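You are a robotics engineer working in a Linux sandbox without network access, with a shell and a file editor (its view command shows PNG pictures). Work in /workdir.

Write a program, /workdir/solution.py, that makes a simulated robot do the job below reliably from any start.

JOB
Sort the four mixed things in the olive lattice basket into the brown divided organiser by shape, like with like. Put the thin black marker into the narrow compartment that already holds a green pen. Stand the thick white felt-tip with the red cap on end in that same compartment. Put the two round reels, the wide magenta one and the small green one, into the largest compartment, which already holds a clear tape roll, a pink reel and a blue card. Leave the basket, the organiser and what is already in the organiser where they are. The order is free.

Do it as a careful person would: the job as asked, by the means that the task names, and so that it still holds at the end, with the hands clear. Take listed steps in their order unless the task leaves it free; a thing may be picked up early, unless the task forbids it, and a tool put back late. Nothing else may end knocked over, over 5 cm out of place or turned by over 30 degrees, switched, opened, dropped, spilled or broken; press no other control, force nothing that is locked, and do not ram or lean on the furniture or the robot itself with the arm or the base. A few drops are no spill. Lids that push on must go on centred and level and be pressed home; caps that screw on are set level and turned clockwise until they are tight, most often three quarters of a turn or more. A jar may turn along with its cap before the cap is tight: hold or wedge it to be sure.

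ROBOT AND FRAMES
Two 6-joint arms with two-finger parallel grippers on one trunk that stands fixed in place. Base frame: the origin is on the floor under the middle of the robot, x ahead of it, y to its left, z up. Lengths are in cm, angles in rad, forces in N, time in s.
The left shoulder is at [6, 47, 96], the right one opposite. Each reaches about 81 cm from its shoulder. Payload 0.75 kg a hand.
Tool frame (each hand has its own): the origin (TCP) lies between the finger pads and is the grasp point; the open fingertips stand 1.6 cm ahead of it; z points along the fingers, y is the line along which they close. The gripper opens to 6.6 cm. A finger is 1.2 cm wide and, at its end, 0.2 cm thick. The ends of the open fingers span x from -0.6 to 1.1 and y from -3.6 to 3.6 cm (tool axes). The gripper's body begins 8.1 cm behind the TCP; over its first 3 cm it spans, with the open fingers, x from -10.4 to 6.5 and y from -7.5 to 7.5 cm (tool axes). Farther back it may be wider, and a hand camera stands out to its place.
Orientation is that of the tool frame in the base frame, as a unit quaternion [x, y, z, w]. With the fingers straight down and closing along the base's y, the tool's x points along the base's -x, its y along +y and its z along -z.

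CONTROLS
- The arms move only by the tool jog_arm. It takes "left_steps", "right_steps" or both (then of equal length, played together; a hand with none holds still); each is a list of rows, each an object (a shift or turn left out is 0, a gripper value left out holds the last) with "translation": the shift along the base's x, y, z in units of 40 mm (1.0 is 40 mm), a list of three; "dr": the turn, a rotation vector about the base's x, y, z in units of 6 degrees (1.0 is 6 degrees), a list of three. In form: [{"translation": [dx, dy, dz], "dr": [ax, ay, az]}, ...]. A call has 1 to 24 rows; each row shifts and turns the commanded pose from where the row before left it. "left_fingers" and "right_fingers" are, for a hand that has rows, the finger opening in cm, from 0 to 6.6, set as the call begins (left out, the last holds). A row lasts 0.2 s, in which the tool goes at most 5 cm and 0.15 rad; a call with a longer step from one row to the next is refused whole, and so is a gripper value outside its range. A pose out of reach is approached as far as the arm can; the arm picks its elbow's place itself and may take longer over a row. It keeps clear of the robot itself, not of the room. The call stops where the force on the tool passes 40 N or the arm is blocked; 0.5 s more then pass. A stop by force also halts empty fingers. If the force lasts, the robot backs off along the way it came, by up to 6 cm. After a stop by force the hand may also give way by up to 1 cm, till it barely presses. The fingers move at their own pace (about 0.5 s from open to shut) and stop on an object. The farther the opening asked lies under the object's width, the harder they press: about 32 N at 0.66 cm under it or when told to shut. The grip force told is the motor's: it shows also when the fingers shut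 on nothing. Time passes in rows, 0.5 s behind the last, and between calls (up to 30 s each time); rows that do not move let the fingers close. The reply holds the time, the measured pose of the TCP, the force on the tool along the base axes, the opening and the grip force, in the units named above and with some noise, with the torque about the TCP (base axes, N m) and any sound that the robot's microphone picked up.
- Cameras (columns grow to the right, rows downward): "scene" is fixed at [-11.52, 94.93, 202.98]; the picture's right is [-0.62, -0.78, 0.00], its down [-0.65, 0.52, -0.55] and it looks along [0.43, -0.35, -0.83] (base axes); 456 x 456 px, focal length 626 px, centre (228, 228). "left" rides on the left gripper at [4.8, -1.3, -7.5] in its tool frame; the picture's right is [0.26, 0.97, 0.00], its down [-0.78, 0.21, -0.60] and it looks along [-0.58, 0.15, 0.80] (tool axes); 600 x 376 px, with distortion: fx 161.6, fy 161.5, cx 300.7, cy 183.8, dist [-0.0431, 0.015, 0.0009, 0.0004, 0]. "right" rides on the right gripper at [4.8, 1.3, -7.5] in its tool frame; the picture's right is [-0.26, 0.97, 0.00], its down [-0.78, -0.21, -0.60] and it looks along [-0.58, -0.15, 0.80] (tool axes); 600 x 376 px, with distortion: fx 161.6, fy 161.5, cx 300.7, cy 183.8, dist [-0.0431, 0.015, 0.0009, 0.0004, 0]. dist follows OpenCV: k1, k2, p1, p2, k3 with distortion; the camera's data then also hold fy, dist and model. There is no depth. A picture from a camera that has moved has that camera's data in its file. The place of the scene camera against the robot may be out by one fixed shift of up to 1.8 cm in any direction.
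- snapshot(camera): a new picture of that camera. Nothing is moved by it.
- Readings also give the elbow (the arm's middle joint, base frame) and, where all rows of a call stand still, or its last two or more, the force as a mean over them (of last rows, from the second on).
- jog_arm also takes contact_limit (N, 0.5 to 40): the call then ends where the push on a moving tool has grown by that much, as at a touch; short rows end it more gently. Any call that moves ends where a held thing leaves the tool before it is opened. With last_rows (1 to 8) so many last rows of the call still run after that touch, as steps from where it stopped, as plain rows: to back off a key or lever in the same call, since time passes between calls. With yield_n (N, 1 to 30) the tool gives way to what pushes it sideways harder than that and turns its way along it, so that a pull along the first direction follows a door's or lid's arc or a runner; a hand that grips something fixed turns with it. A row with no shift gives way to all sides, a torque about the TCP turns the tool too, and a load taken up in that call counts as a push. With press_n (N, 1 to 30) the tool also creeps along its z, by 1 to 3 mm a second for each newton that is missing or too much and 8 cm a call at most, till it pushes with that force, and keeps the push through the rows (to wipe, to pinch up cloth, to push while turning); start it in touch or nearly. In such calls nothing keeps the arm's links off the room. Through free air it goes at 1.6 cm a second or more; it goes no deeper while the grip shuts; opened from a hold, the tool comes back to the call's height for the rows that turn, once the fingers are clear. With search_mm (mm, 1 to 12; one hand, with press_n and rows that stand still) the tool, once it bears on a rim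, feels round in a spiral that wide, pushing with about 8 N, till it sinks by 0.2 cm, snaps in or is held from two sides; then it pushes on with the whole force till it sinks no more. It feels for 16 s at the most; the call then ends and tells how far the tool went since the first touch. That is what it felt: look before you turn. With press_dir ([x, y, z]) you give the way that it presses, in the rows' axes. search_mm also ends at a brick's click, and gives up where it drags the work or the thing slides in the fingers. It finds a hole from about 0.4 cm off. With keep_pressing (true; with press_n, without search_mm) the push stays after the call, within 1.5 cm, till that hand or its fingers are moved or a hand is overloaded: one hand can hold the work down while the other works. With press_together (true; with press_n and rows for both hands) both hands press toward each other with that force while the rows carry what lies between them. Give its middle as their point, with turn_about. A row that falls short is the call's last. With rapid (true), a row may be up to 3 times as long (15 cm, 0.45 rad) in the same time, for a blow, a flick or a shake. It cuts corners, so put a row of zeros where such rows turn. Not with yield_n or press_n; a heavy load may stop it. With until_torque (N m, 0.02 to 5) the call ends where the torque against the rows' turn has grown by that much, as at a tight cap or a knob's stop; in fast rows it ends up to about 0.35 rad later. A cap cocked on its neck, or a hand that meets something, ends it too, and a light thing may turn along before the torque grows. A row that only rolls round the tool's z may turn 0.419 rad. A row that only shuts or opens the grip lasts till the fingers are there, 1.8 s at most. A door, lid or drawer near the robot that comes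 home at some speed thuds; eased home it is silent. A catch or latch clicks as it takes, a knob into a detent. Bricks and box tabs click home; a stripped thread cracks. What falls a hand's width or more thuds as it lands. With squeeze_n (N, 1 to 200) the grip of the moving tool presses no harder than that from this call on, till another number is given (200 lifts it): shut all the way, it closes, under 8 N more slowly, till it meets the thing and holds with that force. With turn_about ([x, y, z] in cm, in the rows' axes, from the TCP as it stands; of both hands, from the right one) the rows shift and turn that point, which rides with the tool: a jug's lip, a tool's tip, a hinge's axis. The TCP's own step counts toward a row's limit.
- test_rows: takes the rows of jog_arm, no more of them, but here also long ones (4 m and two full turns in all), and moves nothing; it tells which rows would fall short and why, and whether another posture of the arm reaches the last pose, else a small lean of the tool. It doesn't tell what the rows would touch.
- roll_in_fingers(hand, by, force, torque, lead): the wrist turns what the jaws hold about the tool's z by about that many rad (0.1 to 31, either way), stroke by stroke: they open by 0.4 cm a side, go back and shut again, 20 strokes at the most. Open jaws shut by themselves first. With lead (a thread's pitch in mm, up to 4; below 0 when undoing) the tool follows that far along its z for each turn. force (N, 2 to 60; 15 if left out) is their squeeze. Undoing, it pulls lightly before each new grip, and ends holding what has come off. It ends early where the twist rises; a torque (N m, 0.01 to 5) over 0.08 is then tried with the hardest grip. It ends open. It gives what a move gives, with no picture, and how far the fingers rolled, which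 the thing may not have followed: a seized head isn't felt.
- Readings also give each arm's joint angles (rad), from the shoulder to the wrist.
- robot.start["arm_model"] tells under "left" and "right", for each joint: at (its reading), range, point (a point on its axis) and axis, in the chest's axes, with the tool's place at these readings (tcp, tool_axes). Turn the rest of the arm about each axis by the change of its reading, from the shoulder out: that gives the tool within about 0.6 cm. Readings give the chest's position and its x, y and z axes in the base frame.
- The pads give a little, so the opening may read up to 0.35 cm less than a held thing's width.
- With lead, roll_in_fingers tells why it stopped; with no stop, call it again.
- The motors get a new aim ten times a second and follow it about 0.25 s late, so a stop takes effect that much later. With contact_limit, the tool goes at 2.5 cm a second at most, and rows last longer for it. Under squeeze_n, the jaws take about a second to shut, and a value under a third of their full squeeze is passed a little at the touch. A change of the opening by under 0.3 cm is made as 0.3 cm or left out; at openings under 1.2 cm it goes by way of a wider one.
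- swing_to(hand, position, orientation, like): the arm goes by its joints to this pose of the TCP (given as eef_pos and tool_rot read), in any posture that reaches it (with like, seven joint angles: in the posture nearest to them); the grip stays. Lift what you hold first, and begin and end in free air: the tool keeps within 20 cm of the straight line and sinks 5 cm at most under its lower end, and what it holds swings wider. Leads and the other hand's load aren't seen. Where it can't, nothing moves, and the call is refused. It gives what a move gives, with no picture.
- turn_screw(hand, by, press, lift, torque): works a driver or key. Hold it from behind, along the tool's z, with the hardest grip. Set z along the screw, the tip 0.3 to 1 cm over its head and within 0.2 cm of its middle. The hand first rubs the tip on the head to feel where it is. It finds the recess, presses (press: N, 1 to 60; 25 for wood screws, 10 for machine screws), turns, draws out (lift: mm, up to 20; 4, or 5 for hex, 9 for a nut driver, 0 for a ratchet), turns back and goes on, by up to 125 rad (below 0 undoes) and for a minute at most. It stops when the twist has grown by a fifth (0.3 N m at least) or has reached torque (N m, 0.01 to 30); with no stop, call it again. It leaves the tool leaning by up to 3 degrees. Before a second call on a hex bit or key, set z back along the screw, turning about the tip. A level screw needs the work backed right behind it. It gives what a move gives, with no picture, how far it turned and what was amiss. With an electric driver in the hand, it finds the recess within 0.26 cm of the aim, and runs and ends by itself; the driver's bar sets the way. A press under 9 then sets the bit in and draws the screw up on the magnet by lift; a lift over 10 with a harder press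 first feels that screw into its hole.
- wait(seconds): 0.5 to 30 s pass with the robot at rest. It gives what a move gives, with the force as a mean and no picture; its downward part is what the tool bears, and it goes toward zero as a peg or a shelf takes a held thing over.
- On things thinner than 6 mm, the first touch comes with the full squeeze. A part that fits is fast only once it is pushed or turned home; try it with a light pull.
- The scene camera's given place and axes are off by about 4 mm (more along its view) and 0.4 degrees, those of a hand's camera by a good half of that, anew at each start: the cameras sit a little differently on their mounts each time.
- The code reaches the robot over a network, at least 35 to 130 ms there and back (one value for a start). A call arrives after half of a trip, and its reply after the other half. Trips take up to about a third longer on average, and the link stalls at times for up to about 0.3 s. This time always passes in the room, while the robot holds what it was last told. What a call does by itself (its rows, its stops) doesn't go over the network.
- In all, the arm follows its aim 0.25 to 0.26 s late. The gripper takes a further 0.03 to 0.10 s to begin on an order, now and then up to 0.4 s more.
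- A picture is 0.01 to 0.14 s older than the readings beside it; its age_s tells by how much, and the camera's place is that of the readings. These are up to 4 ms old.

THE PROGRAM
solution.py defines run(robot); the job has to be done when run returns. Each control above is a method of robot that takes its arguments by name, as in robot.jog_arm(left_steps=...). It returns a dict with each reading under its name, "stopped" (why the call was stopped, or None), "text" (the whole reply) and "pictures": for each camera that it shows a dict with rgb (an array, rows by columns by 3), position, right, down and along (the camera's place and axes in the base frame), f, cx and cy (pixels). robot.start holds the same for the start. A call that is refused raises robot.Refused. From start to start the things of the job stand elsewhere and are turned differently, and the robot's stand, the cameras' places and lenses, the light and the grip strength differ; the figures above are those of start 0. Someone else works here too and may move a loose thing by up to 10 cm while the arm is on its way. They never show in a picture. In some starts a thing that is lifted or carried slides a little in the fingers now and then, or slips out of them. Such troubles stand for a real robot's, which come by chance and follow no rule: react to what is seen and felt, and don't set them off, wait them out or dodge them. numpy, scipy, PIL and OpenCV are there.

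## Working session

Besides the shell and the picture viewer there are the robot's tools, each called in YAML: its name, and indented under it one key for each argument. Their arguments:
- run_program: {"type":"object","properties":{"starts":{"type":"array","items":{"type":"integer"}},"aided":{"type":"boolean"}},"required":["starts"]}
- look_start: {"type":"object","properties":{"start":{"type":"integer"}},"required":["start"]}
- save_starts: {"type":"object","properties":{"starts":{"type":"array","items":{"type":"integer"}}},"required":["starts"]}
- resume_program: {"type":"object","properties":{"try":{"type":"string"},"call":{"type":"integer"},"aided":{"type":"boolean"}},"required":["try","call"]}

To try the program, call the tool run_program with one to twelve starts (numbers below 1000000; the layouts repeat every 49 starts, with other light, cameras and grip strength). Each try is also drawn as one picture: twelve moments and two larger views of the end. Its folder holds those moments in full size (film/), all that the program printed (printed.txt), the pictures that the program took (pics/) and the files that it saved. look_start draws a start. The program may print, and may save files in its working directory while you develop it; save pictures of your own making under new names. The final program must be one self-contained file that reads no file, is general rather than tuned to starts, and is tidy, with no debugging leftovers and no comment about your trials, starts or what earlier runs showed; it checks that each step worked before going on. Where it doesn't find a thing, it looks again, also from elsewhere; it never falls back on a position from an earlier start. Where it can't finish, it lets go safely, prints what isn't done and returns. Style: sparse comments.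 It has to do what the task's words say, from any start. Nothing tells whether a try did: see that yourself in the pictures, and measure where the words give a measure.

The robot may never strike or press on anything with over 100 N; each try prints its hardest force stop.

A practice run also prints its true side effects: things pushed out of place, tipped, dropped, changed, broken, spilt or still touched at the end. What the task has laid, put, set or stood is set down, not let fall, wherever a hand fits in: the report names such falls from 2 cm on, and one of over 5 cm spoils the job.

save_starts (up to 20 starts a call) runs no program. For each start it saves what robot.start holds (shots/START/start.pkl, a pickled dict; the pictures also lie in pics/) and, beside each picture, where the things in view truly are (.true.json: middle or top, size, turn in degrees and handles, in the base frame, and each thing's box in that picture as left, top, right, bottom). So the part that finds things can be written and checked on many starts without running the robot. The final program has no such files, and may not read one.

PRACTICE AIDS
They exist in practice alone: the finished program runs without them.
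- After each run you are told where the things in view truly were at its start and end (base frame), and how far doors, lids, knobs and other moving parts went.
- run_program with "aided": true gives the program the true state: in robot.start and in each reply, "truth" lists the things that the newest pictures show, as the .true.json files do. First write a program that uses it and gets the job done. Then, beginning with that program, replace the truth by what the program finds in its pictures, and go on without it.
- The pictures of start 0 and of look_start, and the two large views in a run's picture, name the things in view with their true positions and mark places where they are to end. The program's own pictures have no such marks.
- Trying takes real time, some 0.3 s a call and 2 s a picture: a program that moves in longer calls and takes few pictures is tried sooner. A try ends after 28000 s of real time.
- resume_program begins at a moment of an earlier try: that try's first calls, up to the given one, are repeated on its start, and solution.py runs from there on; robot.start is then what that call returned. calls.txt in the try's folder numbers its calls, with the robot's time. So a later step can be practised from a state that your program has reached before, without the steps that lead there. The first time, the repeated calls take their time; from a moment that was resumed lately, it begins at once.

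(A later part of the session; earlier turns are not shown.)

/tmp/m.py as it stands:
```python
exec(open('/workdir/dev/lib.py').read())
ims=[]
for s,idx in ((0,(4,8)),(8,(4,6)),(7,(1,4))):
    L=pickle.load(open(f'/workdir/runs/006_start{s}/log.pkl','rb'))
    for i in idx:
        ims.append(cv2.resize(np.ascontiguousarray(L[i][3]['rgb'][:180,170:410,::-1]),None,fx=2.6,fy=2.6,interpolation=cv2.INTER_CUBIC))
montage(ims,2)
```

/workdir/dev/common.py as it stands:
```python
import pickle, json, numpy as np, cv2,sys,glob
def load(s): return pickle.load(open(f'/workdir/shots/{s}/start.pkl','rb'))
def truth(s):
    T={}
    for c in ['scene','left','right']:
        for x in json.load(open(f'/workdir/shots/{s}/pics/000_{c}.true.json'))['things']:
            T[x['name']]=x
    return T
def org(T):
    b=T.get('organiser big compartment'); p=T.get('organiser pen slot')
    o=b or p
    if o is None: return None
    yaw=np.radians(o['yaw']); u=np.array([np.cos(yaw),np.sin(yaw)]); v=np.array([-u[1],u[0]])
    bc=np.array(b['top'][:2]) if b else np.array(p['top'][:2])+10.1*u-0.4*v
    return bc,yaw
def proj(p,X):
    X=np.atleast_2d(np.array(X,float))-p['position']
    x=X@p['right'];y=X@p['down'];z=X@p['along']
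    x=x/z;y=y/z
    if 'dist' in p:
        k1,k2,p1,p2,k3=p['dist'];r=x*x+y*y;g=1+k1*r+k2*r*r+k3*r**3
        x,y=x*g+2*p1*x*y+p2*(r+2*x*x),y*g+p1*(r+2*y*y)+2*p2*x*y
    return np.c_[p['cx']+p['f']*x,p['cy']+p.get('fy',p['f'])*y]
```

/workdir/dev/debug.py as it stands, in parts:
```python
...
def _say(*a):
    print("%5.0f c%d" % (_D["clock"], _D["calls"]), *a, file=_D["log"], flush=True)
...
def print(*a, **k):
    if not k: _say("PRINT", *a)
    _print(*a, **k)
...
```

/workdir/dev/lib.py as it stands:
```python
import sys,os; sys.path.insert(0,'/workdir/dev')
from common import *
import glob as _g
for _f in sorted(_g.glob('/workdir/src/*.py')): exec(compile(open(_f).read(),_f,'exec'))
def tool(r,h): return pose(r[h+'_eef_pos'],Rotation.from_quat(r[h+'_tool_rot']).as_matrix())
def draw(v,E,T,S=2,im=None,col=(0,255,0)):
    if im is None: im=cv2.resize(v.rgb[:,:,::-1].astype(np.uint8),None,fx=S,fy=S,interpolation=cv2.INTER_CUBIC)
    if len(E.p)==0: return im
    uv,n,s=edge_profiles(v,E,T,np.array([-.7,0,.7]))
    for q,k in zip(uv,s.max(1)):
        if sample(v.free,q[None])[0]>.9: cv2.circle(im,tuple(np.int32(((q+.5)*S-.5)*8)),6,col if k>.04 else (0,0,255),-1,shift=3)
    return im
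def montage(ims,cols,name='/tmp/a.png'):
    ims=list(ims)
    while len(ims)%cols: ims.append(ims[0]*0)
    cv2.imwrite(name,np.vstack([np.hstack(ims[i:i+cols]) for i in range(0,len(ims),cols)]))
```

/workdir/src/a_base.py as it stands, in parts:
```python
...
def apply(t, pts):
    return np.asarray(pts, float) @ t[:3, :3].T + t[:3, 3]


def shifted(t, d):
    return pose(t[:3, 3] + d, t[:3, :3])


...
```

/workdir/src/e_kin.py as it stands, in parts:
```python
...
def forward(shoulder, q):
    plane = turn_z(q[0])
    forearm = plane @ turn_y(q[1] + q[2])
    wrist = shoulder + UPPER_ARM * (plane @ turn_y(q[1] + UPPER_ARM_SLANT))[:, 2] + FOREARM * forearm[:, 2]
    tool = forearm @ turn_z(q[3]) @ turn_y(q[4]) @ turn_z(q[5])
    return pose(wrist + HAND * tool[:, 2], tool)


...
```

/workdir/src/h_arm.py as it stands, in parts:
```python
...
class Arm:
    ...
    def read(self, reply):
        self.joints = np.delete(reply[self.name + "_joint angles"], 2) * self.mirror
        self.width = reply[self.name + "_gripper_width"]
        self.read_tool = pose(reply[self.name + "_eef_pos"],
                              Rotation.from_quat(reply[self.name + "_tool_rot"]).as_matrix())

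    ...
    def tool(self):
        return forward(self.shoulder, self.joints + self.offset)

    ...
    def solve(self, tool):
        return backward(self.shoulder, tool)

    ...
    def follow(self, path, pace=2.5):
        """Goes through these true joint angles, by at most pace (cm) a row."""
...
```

```bash
cd /workdir && cat dev/m.py; python dev/m.py 016_start20 41 42 43 45 54 56
```

```text
import sys,cv2,numpy as np,glob
d=glob.glob('/workdir/runs/%s*'%sys.argv[1])[0]
ims=[cv2.imread('%s/v%03d.jpg'%(d,int(n))) for n in sys.argv[2:]]
ims=[cv2.resize(i,(752,752)) if i.shape[0]==i.shape[1] else i[:,224:976] for i in ims]
for i,n in zip(ims,sys.argv[2:]): cv2.putText(i,n,(5,25),0,.9,(255,255,255),2)
cols=2 if len(ims)<=4 else 3
while len(ims)%cols: ims.append(ims[0]*0)
im=np.vstack([np.hstack(ims[i:i+cols]) for i in range(0,len(ims),cols)])
if im.shape[1]>1600: im=cv2.resize(im,None,fx=1600/im.shape[1],fy=1600/im.shape[1],interpolation=cv2.INTER_AREA)
cv2.imwrite('/tmp/a.png',im)
```

View /tmp/a.png

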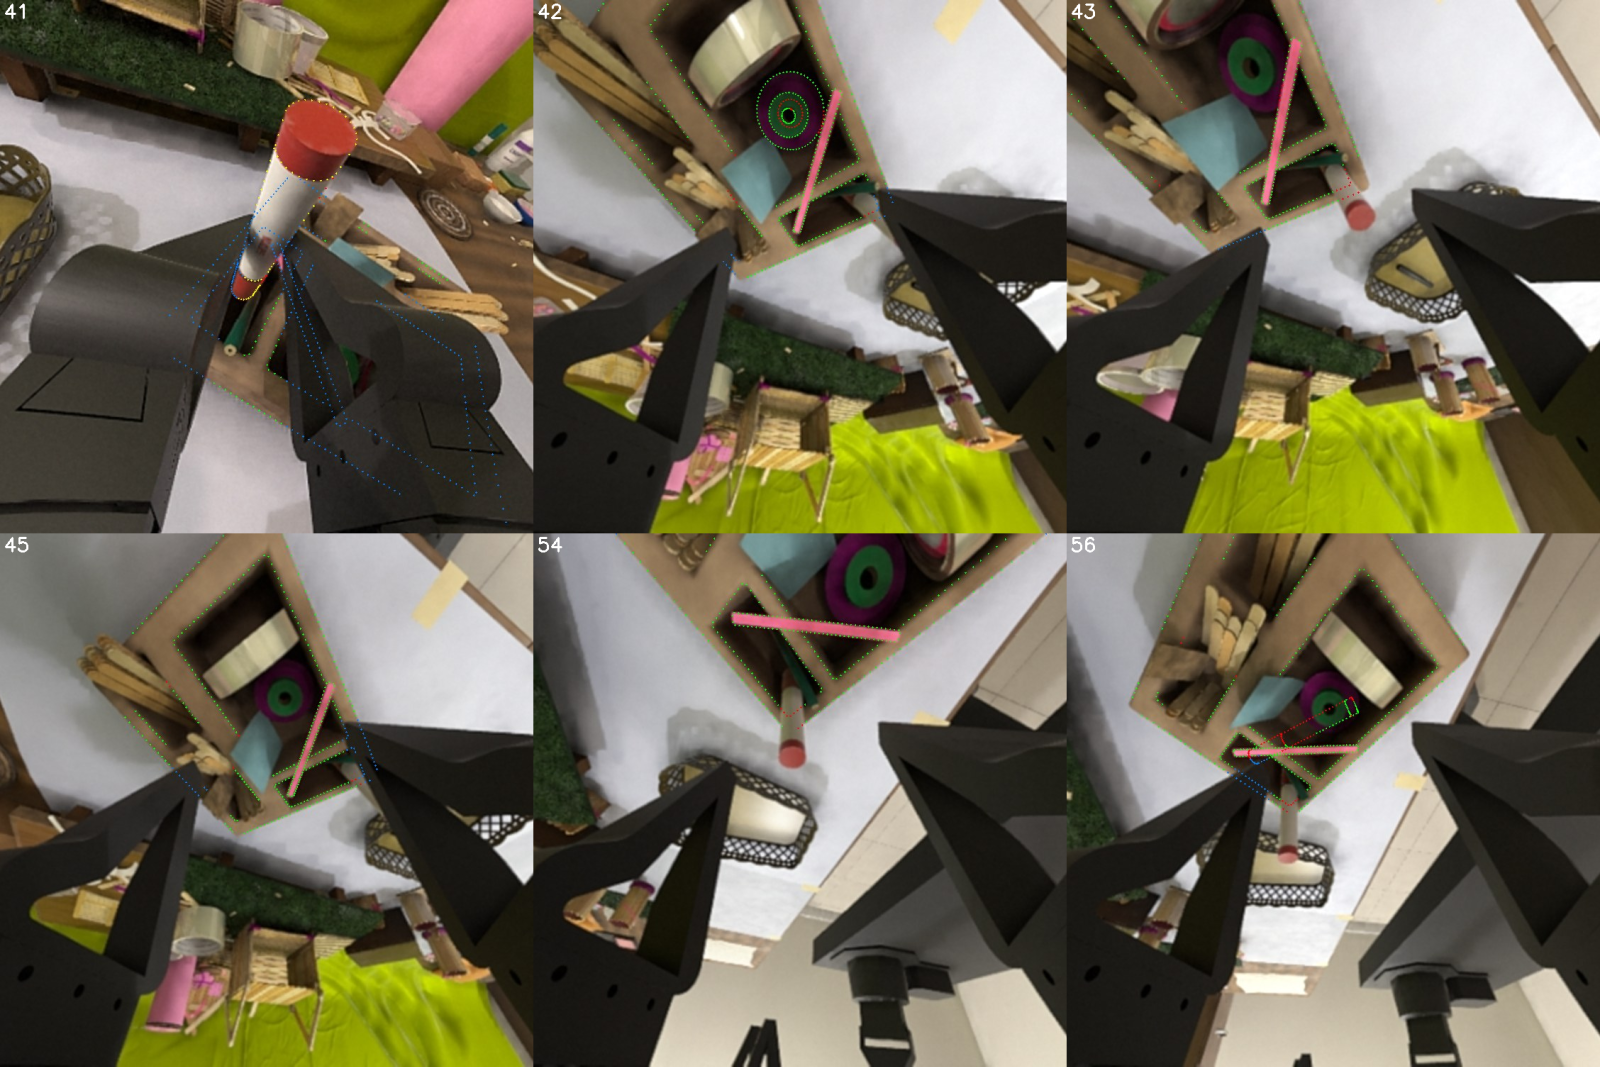

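```bash
cd /workdir && python dev/m.py 016_start23 9 10 11 12; cp /tmp/a.png /tmp/b.png; awk '$1>=225 && $1<=395' runs/016_start42/debug.txt | grep -v "track \(basket\|white\|black\|magenta\)" | cut -c1-200 | head -75
```

```text
  227 c127 TRAVEL left [40.09 17.33 95.  ] z [ 0. -0. -1.] q [-0.72  0.37  1.44 -0.02  1.33  0.01] left [ 0.03  0.13 -0.26]
  227 c128 VIEW 20 left [40.09 17.16 95.27]
  227 c128    track green reel True [0.98] [40.17 17.43 77.3 ] err [-0.33  0.43  0.  ] tilt 0.1/0 off [ 0.08 -1.07  1.    0.69 -0.13 -0.57] 0.1s
  227 c128 GRIP green reel 4.4 left [40.33 17.49 78.72] z [ 0.21  0.12 -0.97] 4.6 1.8s
  233 c129 TRAVEL left [40.33 17.49 85.72] z [ 0.21  0.12 -0.97] q [-0.82  0.45  1.65  0.28  0.99 -1.49] left [-0.06  0.31 -0.31]
  235 c130    fingers 4.60 -> 4.57
  235 c130    reach z 85.7 left [ 0.02  0.21 -0.08] rot 0.4 n 0 lag [ 1  8 -4 -4  7  1] F 9 q3 1.65
  235 c131 VIEW 21 left [40.24 17.26 85.82]
  235 c131    track green reel True [0.99] [40.17 17.39 77.3 ] err [-0.33  0.39  0.  ] tilt 0.1/0 off [-0.16 -1.14  1.03 -0.11 -0.44 -0.56] 0.1s
  237 c132    reach z 81.7 left [ 0.03 -0.19  0.07] rot 0.5 n 1 lag [-3  5 -6 -7 11  6] F 4 q3 1.69
  237 c133 VIEW 22 left [40.29 17.71 81.66]
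  237 c133    track green reel False [0.02, 0.02] [40.18 17.43 77.3 ] err [0.08 6.13 0.  ] tilt 0.1/0 off [-0.17 -0.95  1.    0.14 -0.46 -0.38] 0.3s
  237 c133 take TROUBLE the green reel seems to have been moved
  237 c133 PRINT Note: the green reel seems to have been moved.
  240 c134    reach z 87.7 left [ 0.36 -0.47  0.45] rot 1.3 n 1 lag [-3 43  8  0 -1 -1] F 11 q3 1.65
  240 c134 STATE sort_one
  244 c135 TRAVEL left [40.18 17.43 95.  ] z [ 0. -0. -1.] q [-0.71  0.37  1.44 -0.    1.34  0.01] left [-0.01 -0.02  0.  ]
  246 c136    fingers 6.60 -> 6.59
  246 c137 VIEW 23 left [40.23 17.38 95.08]
  246 c137    track green reel False [0.01, 0.01] [40.2  17.42 77.3 ] err [0.1  6.12 0.  ] tilt 0.1/0 off [-0.14 -0.98  1.04  0.97 -0.37 -0.48] 0.2s
  246 c137    find_thing green reel True ['c0.79', 1.0] [39.7  11.54 77.3 ] err [-0.4   0.24 -0.  ] tilt 0.0/0 off [-0.12 -0.98  0.98  0.94 -0.31 -0.48] 0.1s
  246 c137 GRIP green reel 4.4 left [39.76 11.31 78.72] z [ 0.   -0.25 -0.97] 4.6 1.9s
  252 c138 TRAVEL left [39.76 11.31 85.72] z [ 0.   -0.25 -0.97] q [-0.74  0.5   1.58 -0.25  0.91  0.98] left [ 0.12 -0.12  0.14]
  253 c139    fingers 4.60 -> 4.57
  253 c139    reach z 85.7 left [ 0.14 -0.08  0.23] rot 0.1 n 0 lag [ 0  4  4  1  0 -1] F 5 q3 1.58
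  253 c140 VIEW 24 left [39.69 11.32 85.51]
  253 c140    track green reel True [1.0] [39.78 11.52 77.3 ] err [-0.32  0.22  0.  ] tilt 0.0/0 off [-0.24 -0.84  1.15  0.86 -0.24 -0.94] 0.1s
  256 c141    reach z 81.7 left [-0.12  0.22 -0.1 ] rot 0.2 n 1 lag [ -6   6  -7   9   9 -11] F 8 q3 1.58
  256 c142 VIEW 25 left [39.96 10.99 81.83]
  256 c142    track green reel True [1.0] [39.8  11.52 77.3 ] err [-0.3   0.22  0.  ] tilt 0.0/0 off [-0.28 -0.84  1.24  0.99 -0.28 -0.9 ] 0.1s
  258 c144    reach z 80.1 left [-0.05  0.02  0.05] rot 0.7 n 2 lag [ 3  6 14 -3  1  7] F 8 q3 1.61
  262 c147    reach z 78.7 left [-0.31  0.24 -0.11] rot 0.2 n 3 lag [-1 15  0  1  0  2] F 19 q3 1.58
  264 c148    fingers 0.00 -> 2.99
  266 c149    reach z 85.7 left [ 0.32 -0.23  0.61] rot 0.7 n 1 lag [  1  46  16   0 -10   2] F 11 q3 1.58
  266 c150 VIEW 26 left [39.6  11.41 85.12]
  266 c150    held True 1.00 ['1.00/0.10', '1.00/0.14'] was [0.82 0.   1.37] [-0.25  0.   -0.97] now [0.9  0.02 1.43] [-0.25  0.   -0.97] w 2.99 err [-0.19  0.24 -0.18] tilt 0.9/0
  266 c150 TAKEN green reel
  266 c150 STATE stow
  266 c150 PLAN cost 4.5 tilt 34 z [-0.56  0.   -0.83] [[-1.6, -0.4, 11.1], [-1.6, -0.4, 8.8], [-1.6, -0.4, 7.0], [-2.0, -0.9, 4.8]]
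  272 c151 TRAVEL left [ 43.22 -10.49  88.71] z [ 0.38 -0.42 -0.83] q [-1.02  0.94  0.76  0.12  0.85 -0.5 ] left [-0.07 -0.24  0.44]
  272 c152 VIEW 27 left [ 43.3  -10.25  88.28]
  272 c152    held True 1.00 ['1.00/0.07', '0.98/0.12'] was [0.9  0.02 1.43] [-0.25  0.   -0.97] now [0.93 0.07 1.41] [-0.26  0.01 -0.97] w 2.99 err [ 0.38  0.5  -0.2 ] tilt 20.1/22
  272 c152    track organiser True [0.9] [41.72 -9.81 75.99]  off [-0.45 -0.92  1.21  0.97 -0.46 -1.2 ] 0.2s
  277 c156    reach z 88.7 left [-0.03 -0.09  0.13] rot 0.4 n 4 lag [-3 15 11  4 -1 -7] F 17 q3 0.74
  282 c160    reach z 86.5 left [-0.04 -0.01  0.01] rot 0.4 n 4 lag [-2 11  8  2  6 -4] F 10 q3 0.77
  282 c161 VIEW 28 left [ 43.3  -10.54  86.45]
  282 c161    held True 0.99 ['0.99/0.03', '0.96/0.03'] was [0.93 0.07 1.41] [-0.26  0.01 -0.97] now [0.94 0.09 1.39] [-0.27  0.02 -0.96] w 2.99 err [ 0.28  0.45 -0.02] tilt 20.2/22
  282 c161    track organiser True [0.83, 0.83] [41.74 -9.81 75.99]  off [-0.51 -0.94  1.21  1.   -0.52 -1.34] 0.4s
  282 c161    reach z 86.5 left [ 0.01  0.01 -0.03] rot 0.5 n 0 lag [-2 11  9  4  4 -5] F 10 q3 0.77
  287 c165    reach z 85.6 left [-0.06 -0.14  0.02] rot 0.4 n 4 lag [-2 13  8  6  2 -4] F 33 q3 0.80
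  292 c169    reach z 84.7 left [-0.03  0.01 -0.17] rot 1.0 n 4 lag [-2 14  1  1  7 -2] F 6 q3 0.83
  292 c170 VIEW 29 left [ 43.23 -10.61  84.83]
  292 c170    held True 0.76 ['0.76/0.03', '0.75/0.05'] was [0.94 0.09 1.39] [-0.27  0.02 -0.96] now [0.97 0.1  1.38] [-0.27  0.04 -0.96] w 2.99 err [0.12 0.27 0.05] tilt 21.5/23
  292 c170    track organiser True [0.74, 0.73] [41.74 -9.83 75.99]  off [-0.5  -0.96  1.19  1.05 -0.58 -1.38] 0.4s
  298 c174    reach z 84.7 left [-0.06  0.09 -0.28] rot 1.4 n 4 lag [-2 14 20  3 -6 -4] F 29 q3 0.83
  299 c175    reach z 83.8 left [ 0.03  0.02 -0.08] rot 0.1 n 1 lag [-2  5 22  4 -8 -5] F 34 q3 0.77
  304 c179    reach z 82.9 left [-0.02 -0.01 -0.09] rot 0.6 n 4 lag [-3 14 14  1 -1 -4] F 31 q3 0.79
  304 c180 VIEW 30 left [ 43.78 -10.76  82.98]
  304 c180    held False 0.15 ['0.16/0.04', '0.40/1.36'] was [0.97 0.1  1.38] [-0.27  0.04 -0.96] now [0.97 0.1  1.38] [-0.27  0.04 -0.96] w 2.99 err [0.06 0.22 0.  ] tilt 21.3/22
  304 c180    track organiser False [0.6, 0.66] [41.74 -9.83 75.99]  off [-0.5  -0.96  1.19  1.05 -0.58 -1.38] 0.4s
  307 c182    reach z 83.8 left [0.03 0.   0.05] rot 0.4 n 2 lag [ 1 14 23  1 -9 -3] F 30 q3 0.75
  308 c183    reach z 84.7 left [-0.07  0.   -0.19] rot 2.1 n 1 lag [ 2 15 13  3  0 -6] F 31 q3 0.70
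  310 c185    reach z 85.6 left [-0.11  0.05  0.03] rot 2.3 n 2 lag [ -3  15  20   0 -15   1] F 1 q3 0.68
  313 c187    reach z 86.5 left [ 0.   -0.09 -0.07] rot 3.3 n 2 lag [ 0 17 -5  2 12 -7] F 6 q3 0.64
  315 c189    reach z 88.7 left [0.01 0.   0.1 ] rot 0.8 n 2 lag [-3 58  7  0  2  3] F 11 q3 0.71
  315 c189 DESCEND False
  315 c190 VIEW 31 left [ 43.27 -10.66  88.63]
  315 c190    held True 0.97 ['0.97/0.02', '0.97/0.03'] was [0.97 0.1  1.38] [-0.27  0.04 -0.96] now [0.96 0.1  1.36] [-0.27  0.04 -0.96] w 2.99 err [0.14 0.27 0.06] tilt 19.9/21
  315 c190    track organiser True [0.9] [41.75 -9.84 75.99]  off [-0.49 -0.94  1.21  1.45 -0.5  -1.22] 0.2s
  315 c190 PLAN cost 4.2 tilt 34 z [-0.56  0.   -0.83] [[-1.6, 0.0, 11.0], [-1.6, 0.0, 8.8], [-1.6, 0.0, 7.0], [-2.2, -0.3, 4.7]]
  318 c191 TRAVEL left [ 42.77 -11.11  88.67] z [ 0.38 -0.42 -0.83] q [-1.03  0.96  0.71  0.12  0.87 -0.25] left [-0.04  0.18 -0.28]
  318 c192 VIEW 32 left [ 42.85 -11.34  88.97]
  318 c192    held True 0.99 ['0.99/0.05', '0.98/0.08'] was [0.96 0.1  1.36] [-0.27  0.04 -0.96] now [0.93 0.09 1.39] [-0.27  0.04 -0.96] w 2.99 err [0.33 0.28 0.1 ] tilt 19.6/21
  318 c192    track organiser True [0.89, 0.89] [41.76 -9.85 75.99]  off [-0.51 -0.96  1.22  1.43 -0.38 -1.38] 0.4s
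  323 c196    reach z 88.7 left [-0.02  0.09 -0.2 ] rot 0.5 n 4 lag [-3 51  6  0  9 -3] F 10 q3 0.72
```

View /tmp/b.png

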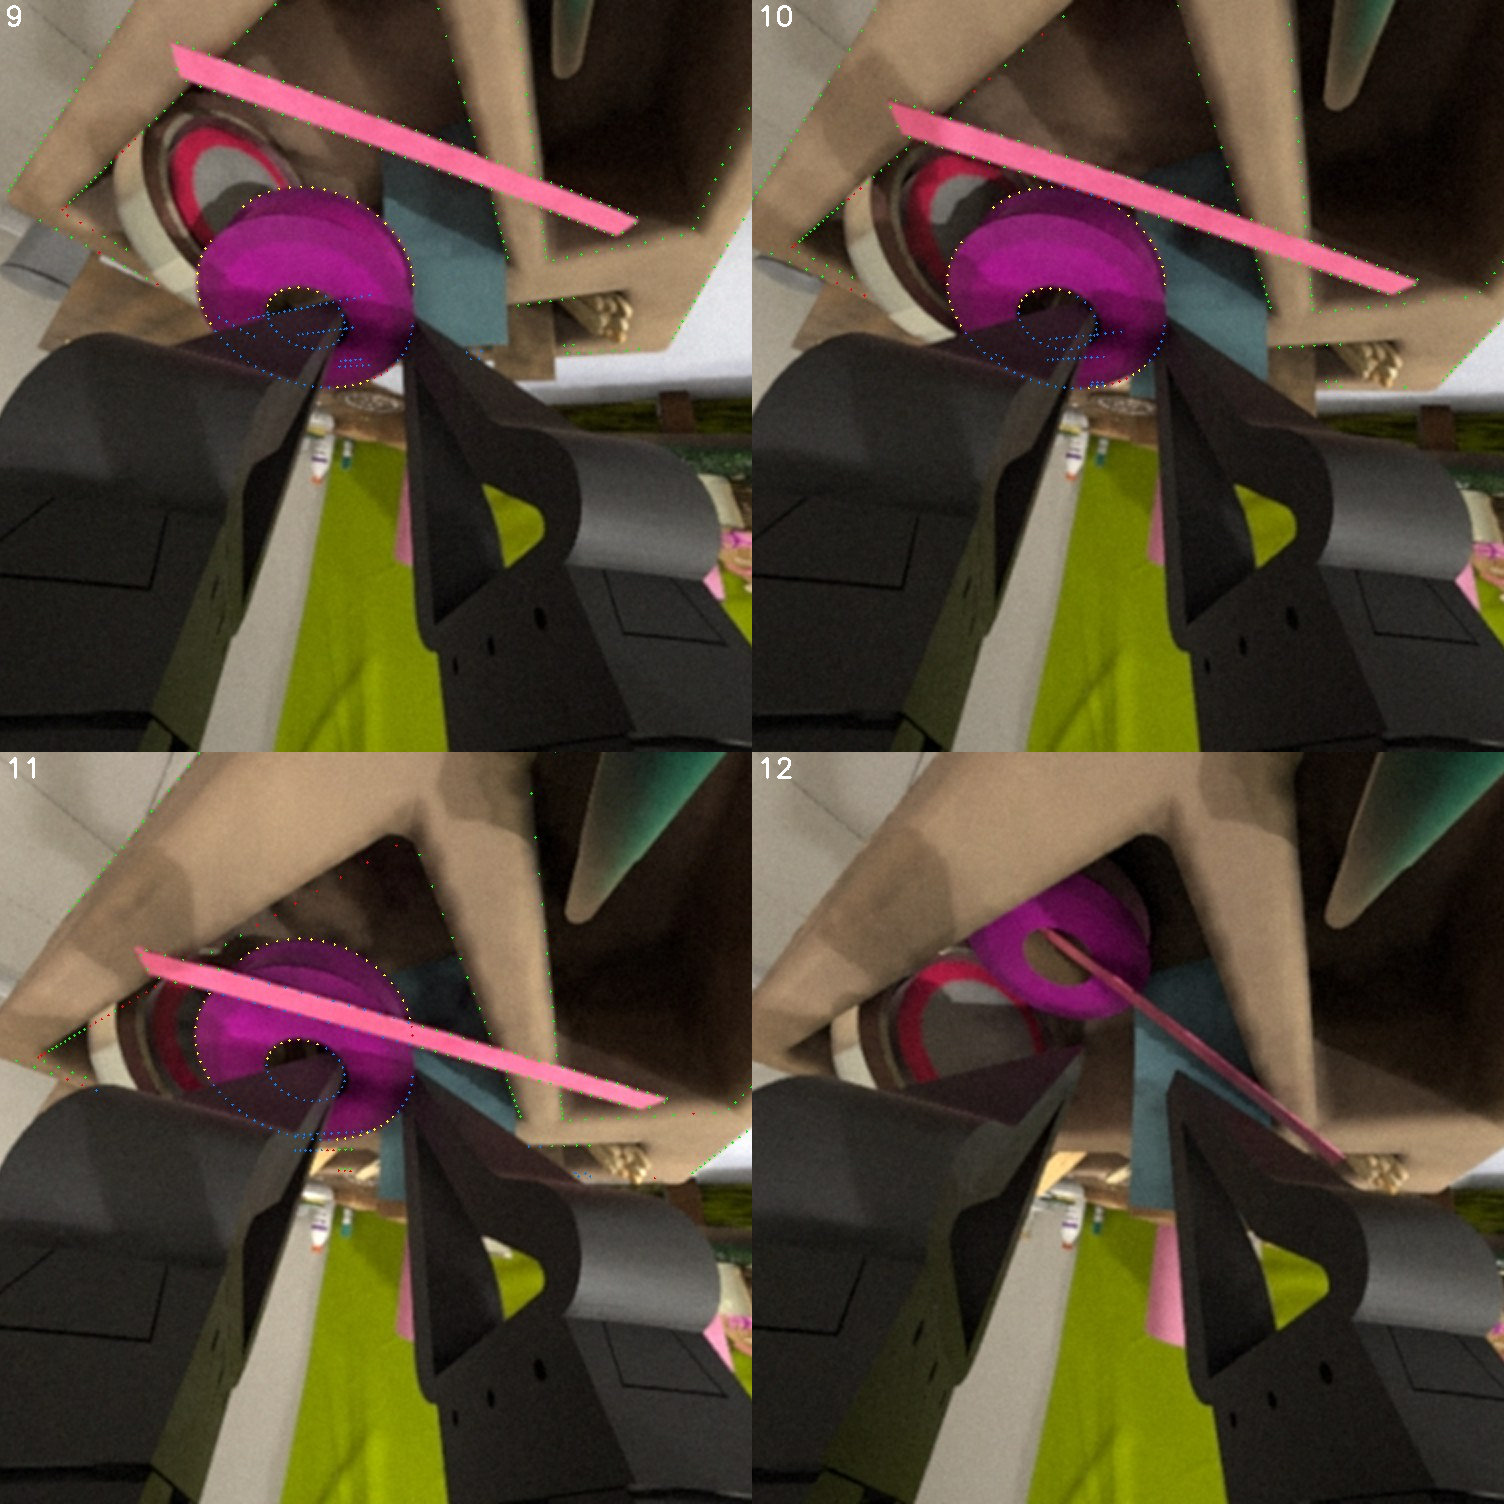

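```bash
cd /workdir && cat dev/lib.py dev/t_plan.py; ls runs/016_start23 | head -50; sed -n 50,60p runs/016_start23/calls.txt | cut -c1-200; grep -E "^(5[0-8]) " runs/016_start23/forces.txt | cut -c1-200
```

```text
import sys,os; sys.path.insert(0,'/workdir/dev')
from common import *
import glob as _g
for _f in sorted(_g.glob('/workdir/src/*.py')): exec(compile(open(_f).read(),_f,'exec'))
def tool(r,h): return pose(r[h+'_eef_pos'],Rotation.from_quat(r[h+'_tool_rot']).as_matrix())
def draw(v,E,T,S=2,im=None,col=(0,255,0)):
    if im is None: im=cv2.resize(v.rgb[:,:,::-1].astype(np.uint8),None,fx=S,fy=S,interpolation=cv2.INTER_CUBIC)
    if len(E.p)==0: return im
    uv,n,s=edge_profiles(v,E,T,np.array([-.7,0,.7]))
    for q,k in zip(uv,s.max(1)):
        if sample(v.free,q[None])[0]>.9: cv2.circle(im,tuple(np.int32(((q+.5)*S-.5)*8)),6,col if k>.04 else (0,0,255),-1,shift=3)
    return im
def montage(ims,cols,name='/tmp/a.png'):
    ims=list(ims)
    while len(ims)%cols: ims.append(ims[0]*0)
    cv2.imwrite(name,np.vstack([np.hstack(ims[i:i+cols]) for i in range(0,len(ims),cols)]))
exec(open('/workdir/dev/lib.py').read())
import time
np.set_printoptions(precision=2,suppress=True,linewidth=170)
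NAMES={'magenta reel':'magenta ribbon reel','green reel':'green thread reel','white felt-tip':'marker pen','black marker':'black marker'}
class Fake:
    class Refused(Exception): pass
    def __init__(s,st): s.start=st
    def snapshot(s,camera): return s.start
_O=Organiser();Organiser.__init__=lambda s:s.__dict__.update(_O.__dict__)
def setup(s):
    st=load(s);T=truth(s);room=Room(Fake(st));v=room.view(room.scene)
    pen=T['marker pen'];room.basket.pose=flat_pose(*pen['centre'][:2],np.radians(pen['yaw']))@pose((0,-2,0));o=org(T)
    if o: room.organiser.pose=flat_pose(*o[0],o[1])
    else: room.find_container(v,room.organiser)
    room.map_table(v)
    for t in room.things:
        x=T[NAMES[t.name]];t.pose=pose(x['centre']) if isinstance(t,Reel) else pose(x['centre'],axes(UP,heading(np.radians(x['yaw']))))
    return room,v
def describe(room,t,arm,g,L):
    hold=inv(g.tool)@t.pose;D=L.plan(arm,hold,g.width)
    pts=np.r_[apply(hold,t.points),finger_points(round(g.width+t.release,1))]
    cl=min(room.gap(apply(L.tool(D.turn,p,hold),pts),t,*([room.things[0]] if t is room.things[1] else [])).min() for p in D.places)
    end=L.tool(D.turn,D.places[-1],hold);bc=room.gap(apply(end,BODY_POINTS),t).min()
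    drop=D.places[-1][2]-L.support-t.rest
    pc=room.gap(apply(g.tool,BODY_POINTS)).min()
    return D,end@hold,'%s pick %.1f lean %2.0f body %.1f | pl %.1f tilt %2.0f cl %.2f body %.1f drop %.1f q3 %.2f %.2f'%(arm.name[0],g.cost+reach_cost(arm,g.tool)+standing_risk(room,g.tool,g.opening),np.degrees(np.arccos(-g.tool[2,2])),pc,D.cost,np.degrees(np.arccos(-end[2,2])),cl,bc,drop,arm.solve(g.tool)[2],min(arm.solve(L.tool(D.turn,p,hold))[2] for p in D.places))
if __name__=='__main__':
  for s in map(int,sys.argv[1:]):
    room,v=setup(s)
    for t in room.things:
        t0=time.time();L=Lowering(room,t);c,arm,g=best_grip(room,t,L)
        if c>4.5:
            c1,a1,g1=best_grip(room,t);h=inv(g1.tool)@t.pose
            c2,tl=best_layby(room,L,a1,h,g1.width)
            print(s,t.tint[:3],'direct %.1f relay %s %.1f+%.1f'%(c,a1.name,c1,c2),None if tl is None else ((tl@h)[:3,3],(tl@h)[:3,2]),'%.0fs'%(time.time()-t0))
            if c1+c2+2<c: t.pose=shifted(tl@h,-.25*UP);c,arm,g=best_grip(room,t,L)
        dt=time.time()-t0
        if arm is None: print(s,t.tint[:3],'NONE %.0fs'%dt);t.pose=None;continue
        D,fin,txt=describe(room,t,arm,g,L)
        print(s,t.tint[:3],txt,D.places[-1][:2],'%.0fs'%dt,flush=True)
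        O=room.organiser.pose
        t.pose=[O@pose((*D.places[-1][:2],1.4)),O@pose((*D.places[-1][:2],3.2)),O@pose((-10.9,-1.75,.75),axes([1,0,0.],[-.05,-.22,1]))@pose(6.7*UP),fin][room.things.index(t)]
calls.txt
debug.txt
film
film.png
forces.txt
pics
printed.txt
solution.py
state_c116.pkl
state_c127.pkl
state_c131.pkl
state_c146.pkl
state_c182.pkl
state_c185.pkl
state_c189.pkl
state_c204.pkl
state_c22.pkl
state_c249.pkl
state_c252.pkl
state_c54.pkl
state_c64.pkl
state_c67.pkl
state_c7.pkl
state_c84.pkl
v001.jpg
v002.jpg
v003.jpg
v004.jpg
v005.jpg
v006.jpg
v007.jpg
v008.jpg
v009.jpg
v010.jpg
v011.jpg
v012.jpg
v013.jpg
v014.jpg
v015.jpg
v016.jpg
v017.jpg
v018.jpg
v019.jpg
v020.jpg
v021.jpg
v022.jpg
v023.jpg
v024.jpg
v025.jpg
v026.jpg
50 88.1 s jog_arm
51 89.3 s jog_arm
52 90.5 s jog_arm
53 91.8 s jog_arm
54 93.0 s jog_arm
55 94.6 s jog_arm
56 95.9 s jog_arm
57 96.0 s snapshot
58 97.3 s jog_arm
59 98.5 s jog_arm
60 99.8 s jog_arm
50 left 0.391 1.049 0.0 0.723 -0.199 0.812 0.473 -2.6 0.3 2.7 0.09 -0.08 0.0 -0.38745120314965886 1.0257296347540268 0.7343800521767311 0.20325666757956407 0.8004186389971237 -0.4764355481358838
51 left 0.394 1.049 0.0 0.723 -0.201 0.813 0.478 -15.2 6.8 1.0 -0.21 -0.27 -0.05 -0.3950124548428063 1.0257296347540268 0.7239841556121158 0.20325666757956407 0.8074849875183195 -0.4764355481358838
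52 left 0.393 1.049 0.0 0.723 -0.199 0.817 0.473 -20.7 9.4 0.4 -0.07 -0.3 -0.08 -0.3893743346226275 1.0257296347540268 0.7164936583761133 0.20325666757956407 0.8142538505040339 -0.4742539104536543
53 left 0.393 1.049 0.0 0.712 -0.197 0.82 0.469 2.8 -2.0 2.3 0.18 0.3 0.11 -0.3893743346226275 1.0257296347540268 0.7089085316600123 0.20325666757956407 0.8170171722239333 -0.4742539104536543
54 left 0.391 1.051 0.0 0.752 -0.201 0.754 0.478 13.9 -6.1 4.0 0.15 0.37 0.12 -0.38756687272359586 1.0257296347540268 0.7677560439038345 0.2075484976320647 0.7391221615723067 -0.48670516558572835
55 left 0.393 1.051 0.0 0.757 -0.211 0.742 0.485 17.3 -8.2 3.9 0.26 0.41 0.06 -0.38756687272359586 1.0257296347540268 0.7677560439038345 0.2075484976320647 0.7391221615723067 -0.48670516558572835
56 left 0.393 1.049 0.0 0.724 -0.199 0.794 0.48 -13.8 4.8 -0.1 -0.18 -0.27 -0.02 -0.38756687272359586 1.0257296347540268 0.7106463244127745 0.20121330309517843 0.8023332414506388 -0.47723652493595026
58 left 0.391 1.049 0.0 0.695 -0.204 0.831 0.473 -22.7 9.2 -0.6 -0.25 -0.24 -0.03 -0.3850210556527177 1.0257296347540268 0.6850939114155962 0.2026992555470611 0.8336965209206912 -0.4653256432362761
```

```bash
cd /workdir && cat > /tmp/creep.py <<'E'
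exec(open('/workdir/dev/lib.py').read())
import glob,re
np.set_printoptions(precision=2,suppress=True,linewidth=170)
rows=[]
for d in sorted(glob.glob('/workdir/runs/01[56]_*')):
    F=[l.split() for l in open(d+'/forces.txt')]
    fing={int(re.search(r'c(\d+)',l).group(1)):l.split()[3] for l in open(d+'/debug.txt') if ' fingers ' in l and '->' in l}
    for a,b in zip(F,F[1:]):
        if a[1]==b[1] and a[-6:]==b[-6:] and int(b[0]) in fing and float(fing[int(b[0])])>0.1:
            side=1 if a[1]=='left' else -1;m=np.array([-side,1,1,-side,1,-side]);sh=np.array([6,47*side,96.])
            qa=np.delete(np.array(a[2:9],float),2)*m;qb=np.delete(np.array(b[2:9],float),2)*m;aim=np.array(a[-6:],float)
            s=apply(forward(sh,qb),TIP)-apply(forward(sh,qa),TIP)
            print(d[-11:],b[0],fing[int(b[0])],'lag',(1000*(qa-aim)).astype(int),'->',(1000*(qb-aim)).astype(int),'%.2f'%np.linalg.norm(s),'q3 %.2f'%qa[2])
E
python /tmp/creep.py | awk '{print}' | sort -k1,1 | awk 'NR%2==0' | head -60
```

```text
/015_start1 106 3.85 lag [ 4  6 11  0  1 -2] -> [ 4  6 11  0  1 -2] 0.00 q3 1.61
/015_start1 122 3.50 lag [ 1  9 11 -8  5  3] -> [ 1  9  9 -3  2  2] 0.19 q3 1.03
/015_start1 177 6.60 lag [-3 41 -3  4  4  6] -> [-3 41 -3  4  6  6] 0.04 q3 1.42
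/015_start1 244 2.01 lag [ 8 -3 -8 32 22  4] -> [ 8 -3 -8 34 20  4] 0.06 q3 2.01
/015_start1 49 2.70 lag [ 3  5 16  0 -5  4] -> [ 3  5 14  0 -5  4] 0.09 q3 1.51
/015_start1 68 4.60 lag [ 4  8  8 -5 12  7] -> [ 3  8  8 -5  5  4] 0.16 q3 1.21
/015_start2 28 2.72 lag [ 1 11 -7  8 12 -4] -> [ 1 13 -7  4 12  0] 0.12 q3 1.36
/015_start7 10 3.05 lag [-2  1  8  0 -1  4] -> [-2  3 11 -2 -4  2] 0.20 q3 1.28
/015_start7 122 6.60 lag [ 1 39  9 -1  2  1] -> [ 1 35  7 -2  2  1] 0.24 q3 1.51
/015_start7 176 2.71 lag [-1  3 15  0 -9 -2] -> [-1  3 13  0 -8 -2] 0.07 q3 1.58
/015_start7 185 1.96 lag [ 3  8 12 -5 -5  4] -> [ 3  9 10 -2 -3  2] 0.06 q3 0.92
/015_start7 235 6.60 lag [-3 40  1  1  1  5] -> [-3 38  4  1  0  1] 0.04 q3 1.53
/015_start7 68 6.60 lag [ 3 44  2 -1  4 -5] -> [ 1 39  2  0  3 -5] 0.22 q3 1.53
/016_start2 12 3.05 lag [ 2 41 -1  2  7 -4] -> [-1 40  0  8  5 -7] 0.10 q3 1.62
/016_start2 137 6.60 lag [ 0  5 14  0  3  0] -> [ 2  5 12 -1  3  0] 0.11 q3 1.05
/016_start2 157 2.71 lag [ 3  6 -3 -4  6  4] -> [ 3  6 -3 -4 10  4] 0.09 q3 1.49
/016_start2 163 3.50 lag [ 2  7 -4 -1  4  3] -> [ 2  7 -2 -1  2 -1] 0.06 q3 1.48
/016_start2 179 6.60 lag [ 0 40 16  0 -8 -4] -> [ 0 40  7  0  3 -4] 0.26 q3 1.29
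/016_start2 230 2.71 lag [  2   5   5 -10   3  11] -> [  2   7   2 -14   3  11] 0.06 q3 1.76
/016_start2 241 2.76 lag [ 0 15  1  0  7 -1] -> [ 0 15  0  0  4 -1] 0.14 q3 1.06
/016_start2 263 6.60 lag [ 0 46  8 -2 -4 -1] -> [ 0 44  5 -6 -1 -1] 0.21 q3 1.23
/016_start2 29 2.72 lag [ 0  4  4 -4  0  5] -> [ 0  4  5 -4 -1  5] 0.03 q3 1.54
/016_start2 323 6.60 lag [ 3 52 -1 -7  7 -2] -> [ 1 50 -6 -4  7 -2] 0.30 q3 1.05
/016_start2 38 3.05 lag [-2  7  0  5  3 -1] -> [-2  8  0  5  3 -1] 0.06 q3 0.94
/016_start2 90 6.60 lag [ 2 45  4 -3  4  5] -> [ 1 43  2  0  7  1] 0.17 q3 1.06
015_start10 10 3.05 lag [ 4  5 -5 -3  2  4] -> [ 3 10 -5 -3  3  4] 0.20 q3 1.91
015_start10 118 6.60 lag [-1 47  2  2 -3  1] -> [-1 47  0  6 -1  1] 0.10 q3 1.06
015_start10 163 2.69 lag [ 0 10 -4 -4  1  0] -> [ 0 10 -4 -9  1  6] 0.10 q3 1.79
015_start10 172 2.76 lag [  8   7  -5 -10   6  13] -> [  8   7  -3 -10   4  11] 0.06 q3 1.38
015_start10 214 6.60 lag [ 4 45 -2 -3 11  0] -> [ 1 41  1  2  5  3] 0.10 q3 1.08
015_start10 69 6.60 lag [-3 43  0  5 -1 -8] -> [ 0 38  7  0 -1  5] 0.17 q3 1.08
016_start20 104 4.60 lag [ 0  8 -5 -3  1  0] -> [ 0 10 -3 -3 -1  0] 0.15 q3 1.59
016_start20 121 3.95 lag [  3   7 -12   0  19   0] -> [ 1 10 -7  0  8  0] 0.34 q3 0.78
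016_start20 128 4.60 lag [ 1  6 15 -4  2 -4] -> [ 1 14  0 -1  9  1] 0.20 q3 0.91
016_start20 178 6.60 lag [ 0 47 14 -2  0 -3] -> [-1 47  7  0  0 -4] 0.27 q3 1.10
016_start20 240 2.70 lag [ 6 13  0  0 -2 -2] -> [ 4 14 -1 -8 -2  9] 0.20 q3 1.28
016_start20 32 2.87 lag [  3  10 -11   0   5   6] -> [ 3 10 -7  1  7  6] 0.23 q3 1.22
016_start20 42 3.05 lag [-3  6 15 -2  2  4] -> [-1  8 13 -4  2  2] 0.10 q3 1.07
016_start20 97 6.60 lag [ 1  8 10 -4 -1  1] -> [ 1 10  6 -4  0  1] 0.05 q3 1.11
016_start23 117 3.93 lag [ -3  23 -13   0  10   0] -> [ 0 23 -4  0 -2 -1] 0.28 q3 0.62
016_start23 136 3.50 lag [ 0  8 16 -1 -9 -1] -> [ 0 10 14  0 -9 -1] 0.07 q3 0.87
016_start23 188 6.60 lag [ 1 52  1 -5  1  3] -> [ 0 50  2  1 -1  0] 0.11 q3 1.10
016_start23 250 2.10 lag [ 2 11  4 -1 -2  8] -> [ 2 13  5 -1 -2  8] 0.17 q3 1.16
016_start23 55 2.81 lag [ -3  25 -15  -6  14   8] -> [ -5  25 -10   3   2   1] 0.12 q3 0.75
016_start23 71 4.60 lag [ 2  7 -2 -3  0 -5] -> [ 0  7  4 -2 -5 -5] 0.25 q3 1.64
016_start42 12 3.05 lag [2 6 0 2 2 3] -> [0 6 0 2 1 3] 0.10 q3 1.60
016_start42 130 4.60 lag [ 1  3 -4 -4  3  1] -> [ 1  8 -4 -4  7  1] 0.27 q3 1.65
016_start42 139 4.60 lag [1 2 4 1 2 0] -> [ 0  4  4  1  0 -1] 0.10 q3 1.58
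016_start42 266 6.60 lag [ 2  6 16 -4 -7  5] -> [ 2  6 16 -2 -7  7] 0.04 q3 1.05
016_start42 33 2.72 lag [ 0 13 -7  8  8 -6] -> [ 0 13 -7  8  4 -1] 0.09 q3 1.36
016_start42 349 6.60 lag [ 2 48 12 -1 -3  9] -> [ 0 47  7  0  1 -1] 0.22 q3 1.05
016_start42 38 6.60 lag [ 3 52 -2 -4  9  2] -> [ 1 49 -4 -2  9  0] 0.24 q3 1.10
016_start42 443 3.95 lag [  3  24 -18  -5   9   9] -> [  1  24 -17   0   9   6] 0.07 q3 0.68
016_start42 459 3.50 lag [ 3  6 14 -5 -5  1] -> [ 1  8 11 -3 -5  0] 0.09 q3 0.94
016_start42 480 6.60 lag [ 0 43 18  3 -8  0] -> [ 0 41 16  2 -6  0] 0.16 q3 1.19
016_start42 533 2.70 lag [ 0  7  1 -1 -4 -6] -> [ 0  7  1 -1 -3 -6] 0.02 q3 1.58
016_start42 544 2.76 lag [-4 11 -1  7  5 -4] -> [-4 11  0  4 -1 -2] 0.11 q3 1.20
016_start42 565 6.60 lag [ -4  46  16   4  -5 -10] -> [ 0 46  9 -2  0  0] 0.25 q3 1.26
016_start42 623 2.09 lag [ 1  8  3  8  4 -5] -> [3 8 3 3 4 1] 0.08 q3 1.62
```

```bash
cd /workdir && cat dev/exp.py; cat > /tmp/e1.py <<'E'
def experiment(job):
    arm = job.room.arms[0]
    t0 = arm.tool()
    for d in ((0,0,0.9),(0,0,-0.9),(0.3,0,0),(-0.3,0.2,0),(0,0,-0.9),(0,0,0.9)):
        arm.follow([arm.solve(shifted(arm.tool(), d))], pace=1.2)
        p = apply(arm.tool(), TIP)
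        _say("step", d, (1000 * (arm.joints - arm.aim)).astype(int))
        for n in (1, 1, 1, 5, 10):
            arm.jog([arm.STILL] * n)
            _say("    ", n, (1000 * (arm.joints - arm.aim)).astype(int), apply(arm.tool(), TIP) - p)
E
python dev/exp.py 016_start23 22 /tmp/e1.py
```

```text
# exp.py RUN CALL script.py : solution.py that restores the state of RUN at CALL and runs experiment(job)
import glob,sys,base64,zlib
s=''.join(open(f).read() for f in sorted(glob.glob('/workdir/src/*.py')))+open('/workdir/dev/debug.py').read()
st=open(glob.glob('/workdir/runs/%s*/state_c%s.pkl'%tuple(sys.argv[1:3]))[0],'rb').read()
s+='\nimport base64,zlib\n_STATE=%r\n'%base64.b64encode(zlib.compress(st))+open(sys.argv[3]).read()
s+='\ndef _run(robot):\n    experiment(_restore(robot,_pk.loads(zlib.decompress(base64.b64decode(_STATE)))))\n'
open('/workdir/solution.py','w').write(s);compile(s,'s','exec')
```

resume_program:
  try: "runs/016_start23"
  call: 22
  aided: true

```text
start 23: the program ran to its end; ended at 101 s after 39 calls; force stops 0; side effects: reel magenta is still touched; picture: runs/017_start23/film.png
truly, at the start (base frame, cm): black marker middle [60.8, 60.8, 76.8], turned -45.0 degrees; organiser pen slot top [66.5, 27.8, 76.6], turned -51.0 degrees; marker pen middle [58.0, 58.0, 77.2], turned -45.0 degrees; magenta ribbon reel middle [56.7, 51.8, 77.1], turned -45.0 degrees; green thread reel middle [52.0, 54.8, 77.3], turned -45.0 degrees; stick stand with bows middle [36.8, 91.9, 81.9], turned -45.0 degrees; pink-lined stick pot middle [45.3, 97.6, 80.6], turned -45.0 degrees; turf offcut middle [36.8, 110.1, 76.3], turned -45.0 degrees
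truly, at the end (base frame, cm): black marker middle [60.8, 60.8, 76.8], turned -45.0 degrees; organiser pen slot top [66.5, 27.8, 76.6], turned -51.0 degrees; marker pen middle [58.0, 57.9, 77.2], turned -45.0 degrees; magenta ribbon reel middle [56.8, 52.0, 84.1], turned -45.0 degrees; green thread reel middle [52.0, 54.8, 77.3], turned -45.0 degrees; olive lattice basket middle [56.6, 56.5, 78.3], turned -45.0 degrees; stick stub middle [74.7, 32.3, 81.2], turned 124.0 degrees; stick stub middle [73.2, 31.1, 81.2], turned 129.0 degrees; green pen middle [65.7, 26.2, 80.3], turned -144.0 degrees; cardboard offcut middle [77.0, 31.2, 81.9], turned 35.0 degrees; pen stand with a star middle [57.8, 85.0, 80.2], turned -69.0 degrees; pink ribbon middle [68.3, 24.2, 82.6], its own corners [[69.5, 30.0, 82.6], [68.9, 30.1, 82.6], [67.2, 18.4, 82.6], [67.8, 18.3, 82.6]], 100% lying open; square stick pot middle [69.7, 82.1, 78.3], turned -88.0 degrees; blue card sheet middle [72.7, 25.4, 80.9], its own corners [[70.1, 26.7, 76.6], [72.9, 22.6, 76.6], [75.2, 24.0, 85.2], [72.2, 28.0, 85.3]], 37% lying open; half stick middle [76.9, 27.7, 81.0], turned -55.0 degrees; stick stub middle [77.9, 28.0, 81.2], turned -55.0 degrees
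```

```bash
cd /workdir && cat runs/017_start23/debug.txt | cut -c1-120 | tail -40
```

```text
   54 c4 step (0, 0, 0.9) [ 4 48  9 -4  0  6]
   55 c5      1 [ 2 46  7 -4  2  6] [ 0.06 -0.1   0.16]
   56 c6      1 [ 2 46  7 -4  2  6] [ 0.06 -0.1   0.16]
   56 c7      1 [ 2 46  7 -4  2  6] [ 0.06 -0.1   0.16]
   58 c8      5 [ 2 44  6  2  2  1] [0.09 0.03 0.28]
   61 c9      10 [ 2 44  4  2  2  1] [0.16 0.04 0.34]
   62 c10 step (0, 0, -0.9) [ 0  6 -2  5  3 -4]
   63 c11      1 [ 0  6 -2  5  3 -4] [0. 0. 0.]
   64 c12      1 [ 0  6 -2  5  3 -4] [0. 0. 0.]
   64 c13      1 [ 0  6 -2  5  3 -4] [0. 0. 0.]
   66 c14      5 [ 0  8  0  5  3 -4] [-0.09 -0.02 -0.17]
   69 c15      10 [ 0  8  0  5  3 -4] [-0.09 -0.02 -0.17]
   70 c16 step (0.3, 0, 0) [ 2  4 13  4 -4 -3]
   71 c17      1 [ 2  6 13  2 -4 -3] [-0.02 -0.04 -0.1 ]
   72 c18      1 [ 2  6 13  2 -4 -3] [-0.02 -0.04 -0.1 ]
   72 c19      1 [ 2  6 11  2 -4 -3] [ 0.05 -0.03 -0.04]
   74 c20      5 [ 2  6 11  2 -3 -3] [ 0.03 -0.03 -0.04]
   77 c21      10 [ 2  8  9  2 -3 -1] [ 0.07 -0.02 -0.09]
   78 c22 step (-0.3, 0.2, 0) [ -2  52 -12   2  11  -2]
   79 c23      1 [ -2  52 -12   2  11  -2] [0. 0. 0.]
   80 c24      1 [ -2  50 -12   2  11  -2] [0.02 0.   0.1 ]
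   80 c25      1 [ -2  50 -11   2  11  -2] [-0.01 -0.    0.07]
   82 c26      5 [ -2  50 -11   2  11  -2] [-0.01 -0.    0.07]
   85 c27      10 [ 0 49 -9  0 11 -2] [-0.07  0.06  0.07]
   86 c28 step (0, 0, -0.9) [ 0  5 -4  7 10 -3]
   87 c29      1 [ 0  5 -4  7 10 -3] [0. 0. 0.]
   88 c30      1 [ 0  7 -4  7 10 -3] [-0.03 -0.   -0.1 ]
   89 c31      1 [ 0  9 -3  7 10 -3] [-0.09 -0.02 -0.24]
   90 c32      5 [ 0  9 -3  7 10 -3] [-0.09 -0.02 -0.24]
   93 c33      10 [ 0  9 -3  7  9 -3] [-0.07 -0.01 -0.23]
   95 c34 step (0, 0, 0.9) [ 0 46 13  2 -2  0]
   96 c35      1 [ 0 46 13  2 -2  0] [0. 0. 0.]
   96 c36      1 [ 0 44 11  2 -2  0] [0.09 0.02 0.17]
   97 c37      1 [ 0 44 11  2 -2  0] [0.09 0.02 0.17]
   99 c38      5 [ 0 44  9  2 -2  0] [0.16 0.03 0.23]
  101 c39      10 [ 0 42  9  2 -2  0] [0.18 0.03 0.33]
  101 c39 END
```

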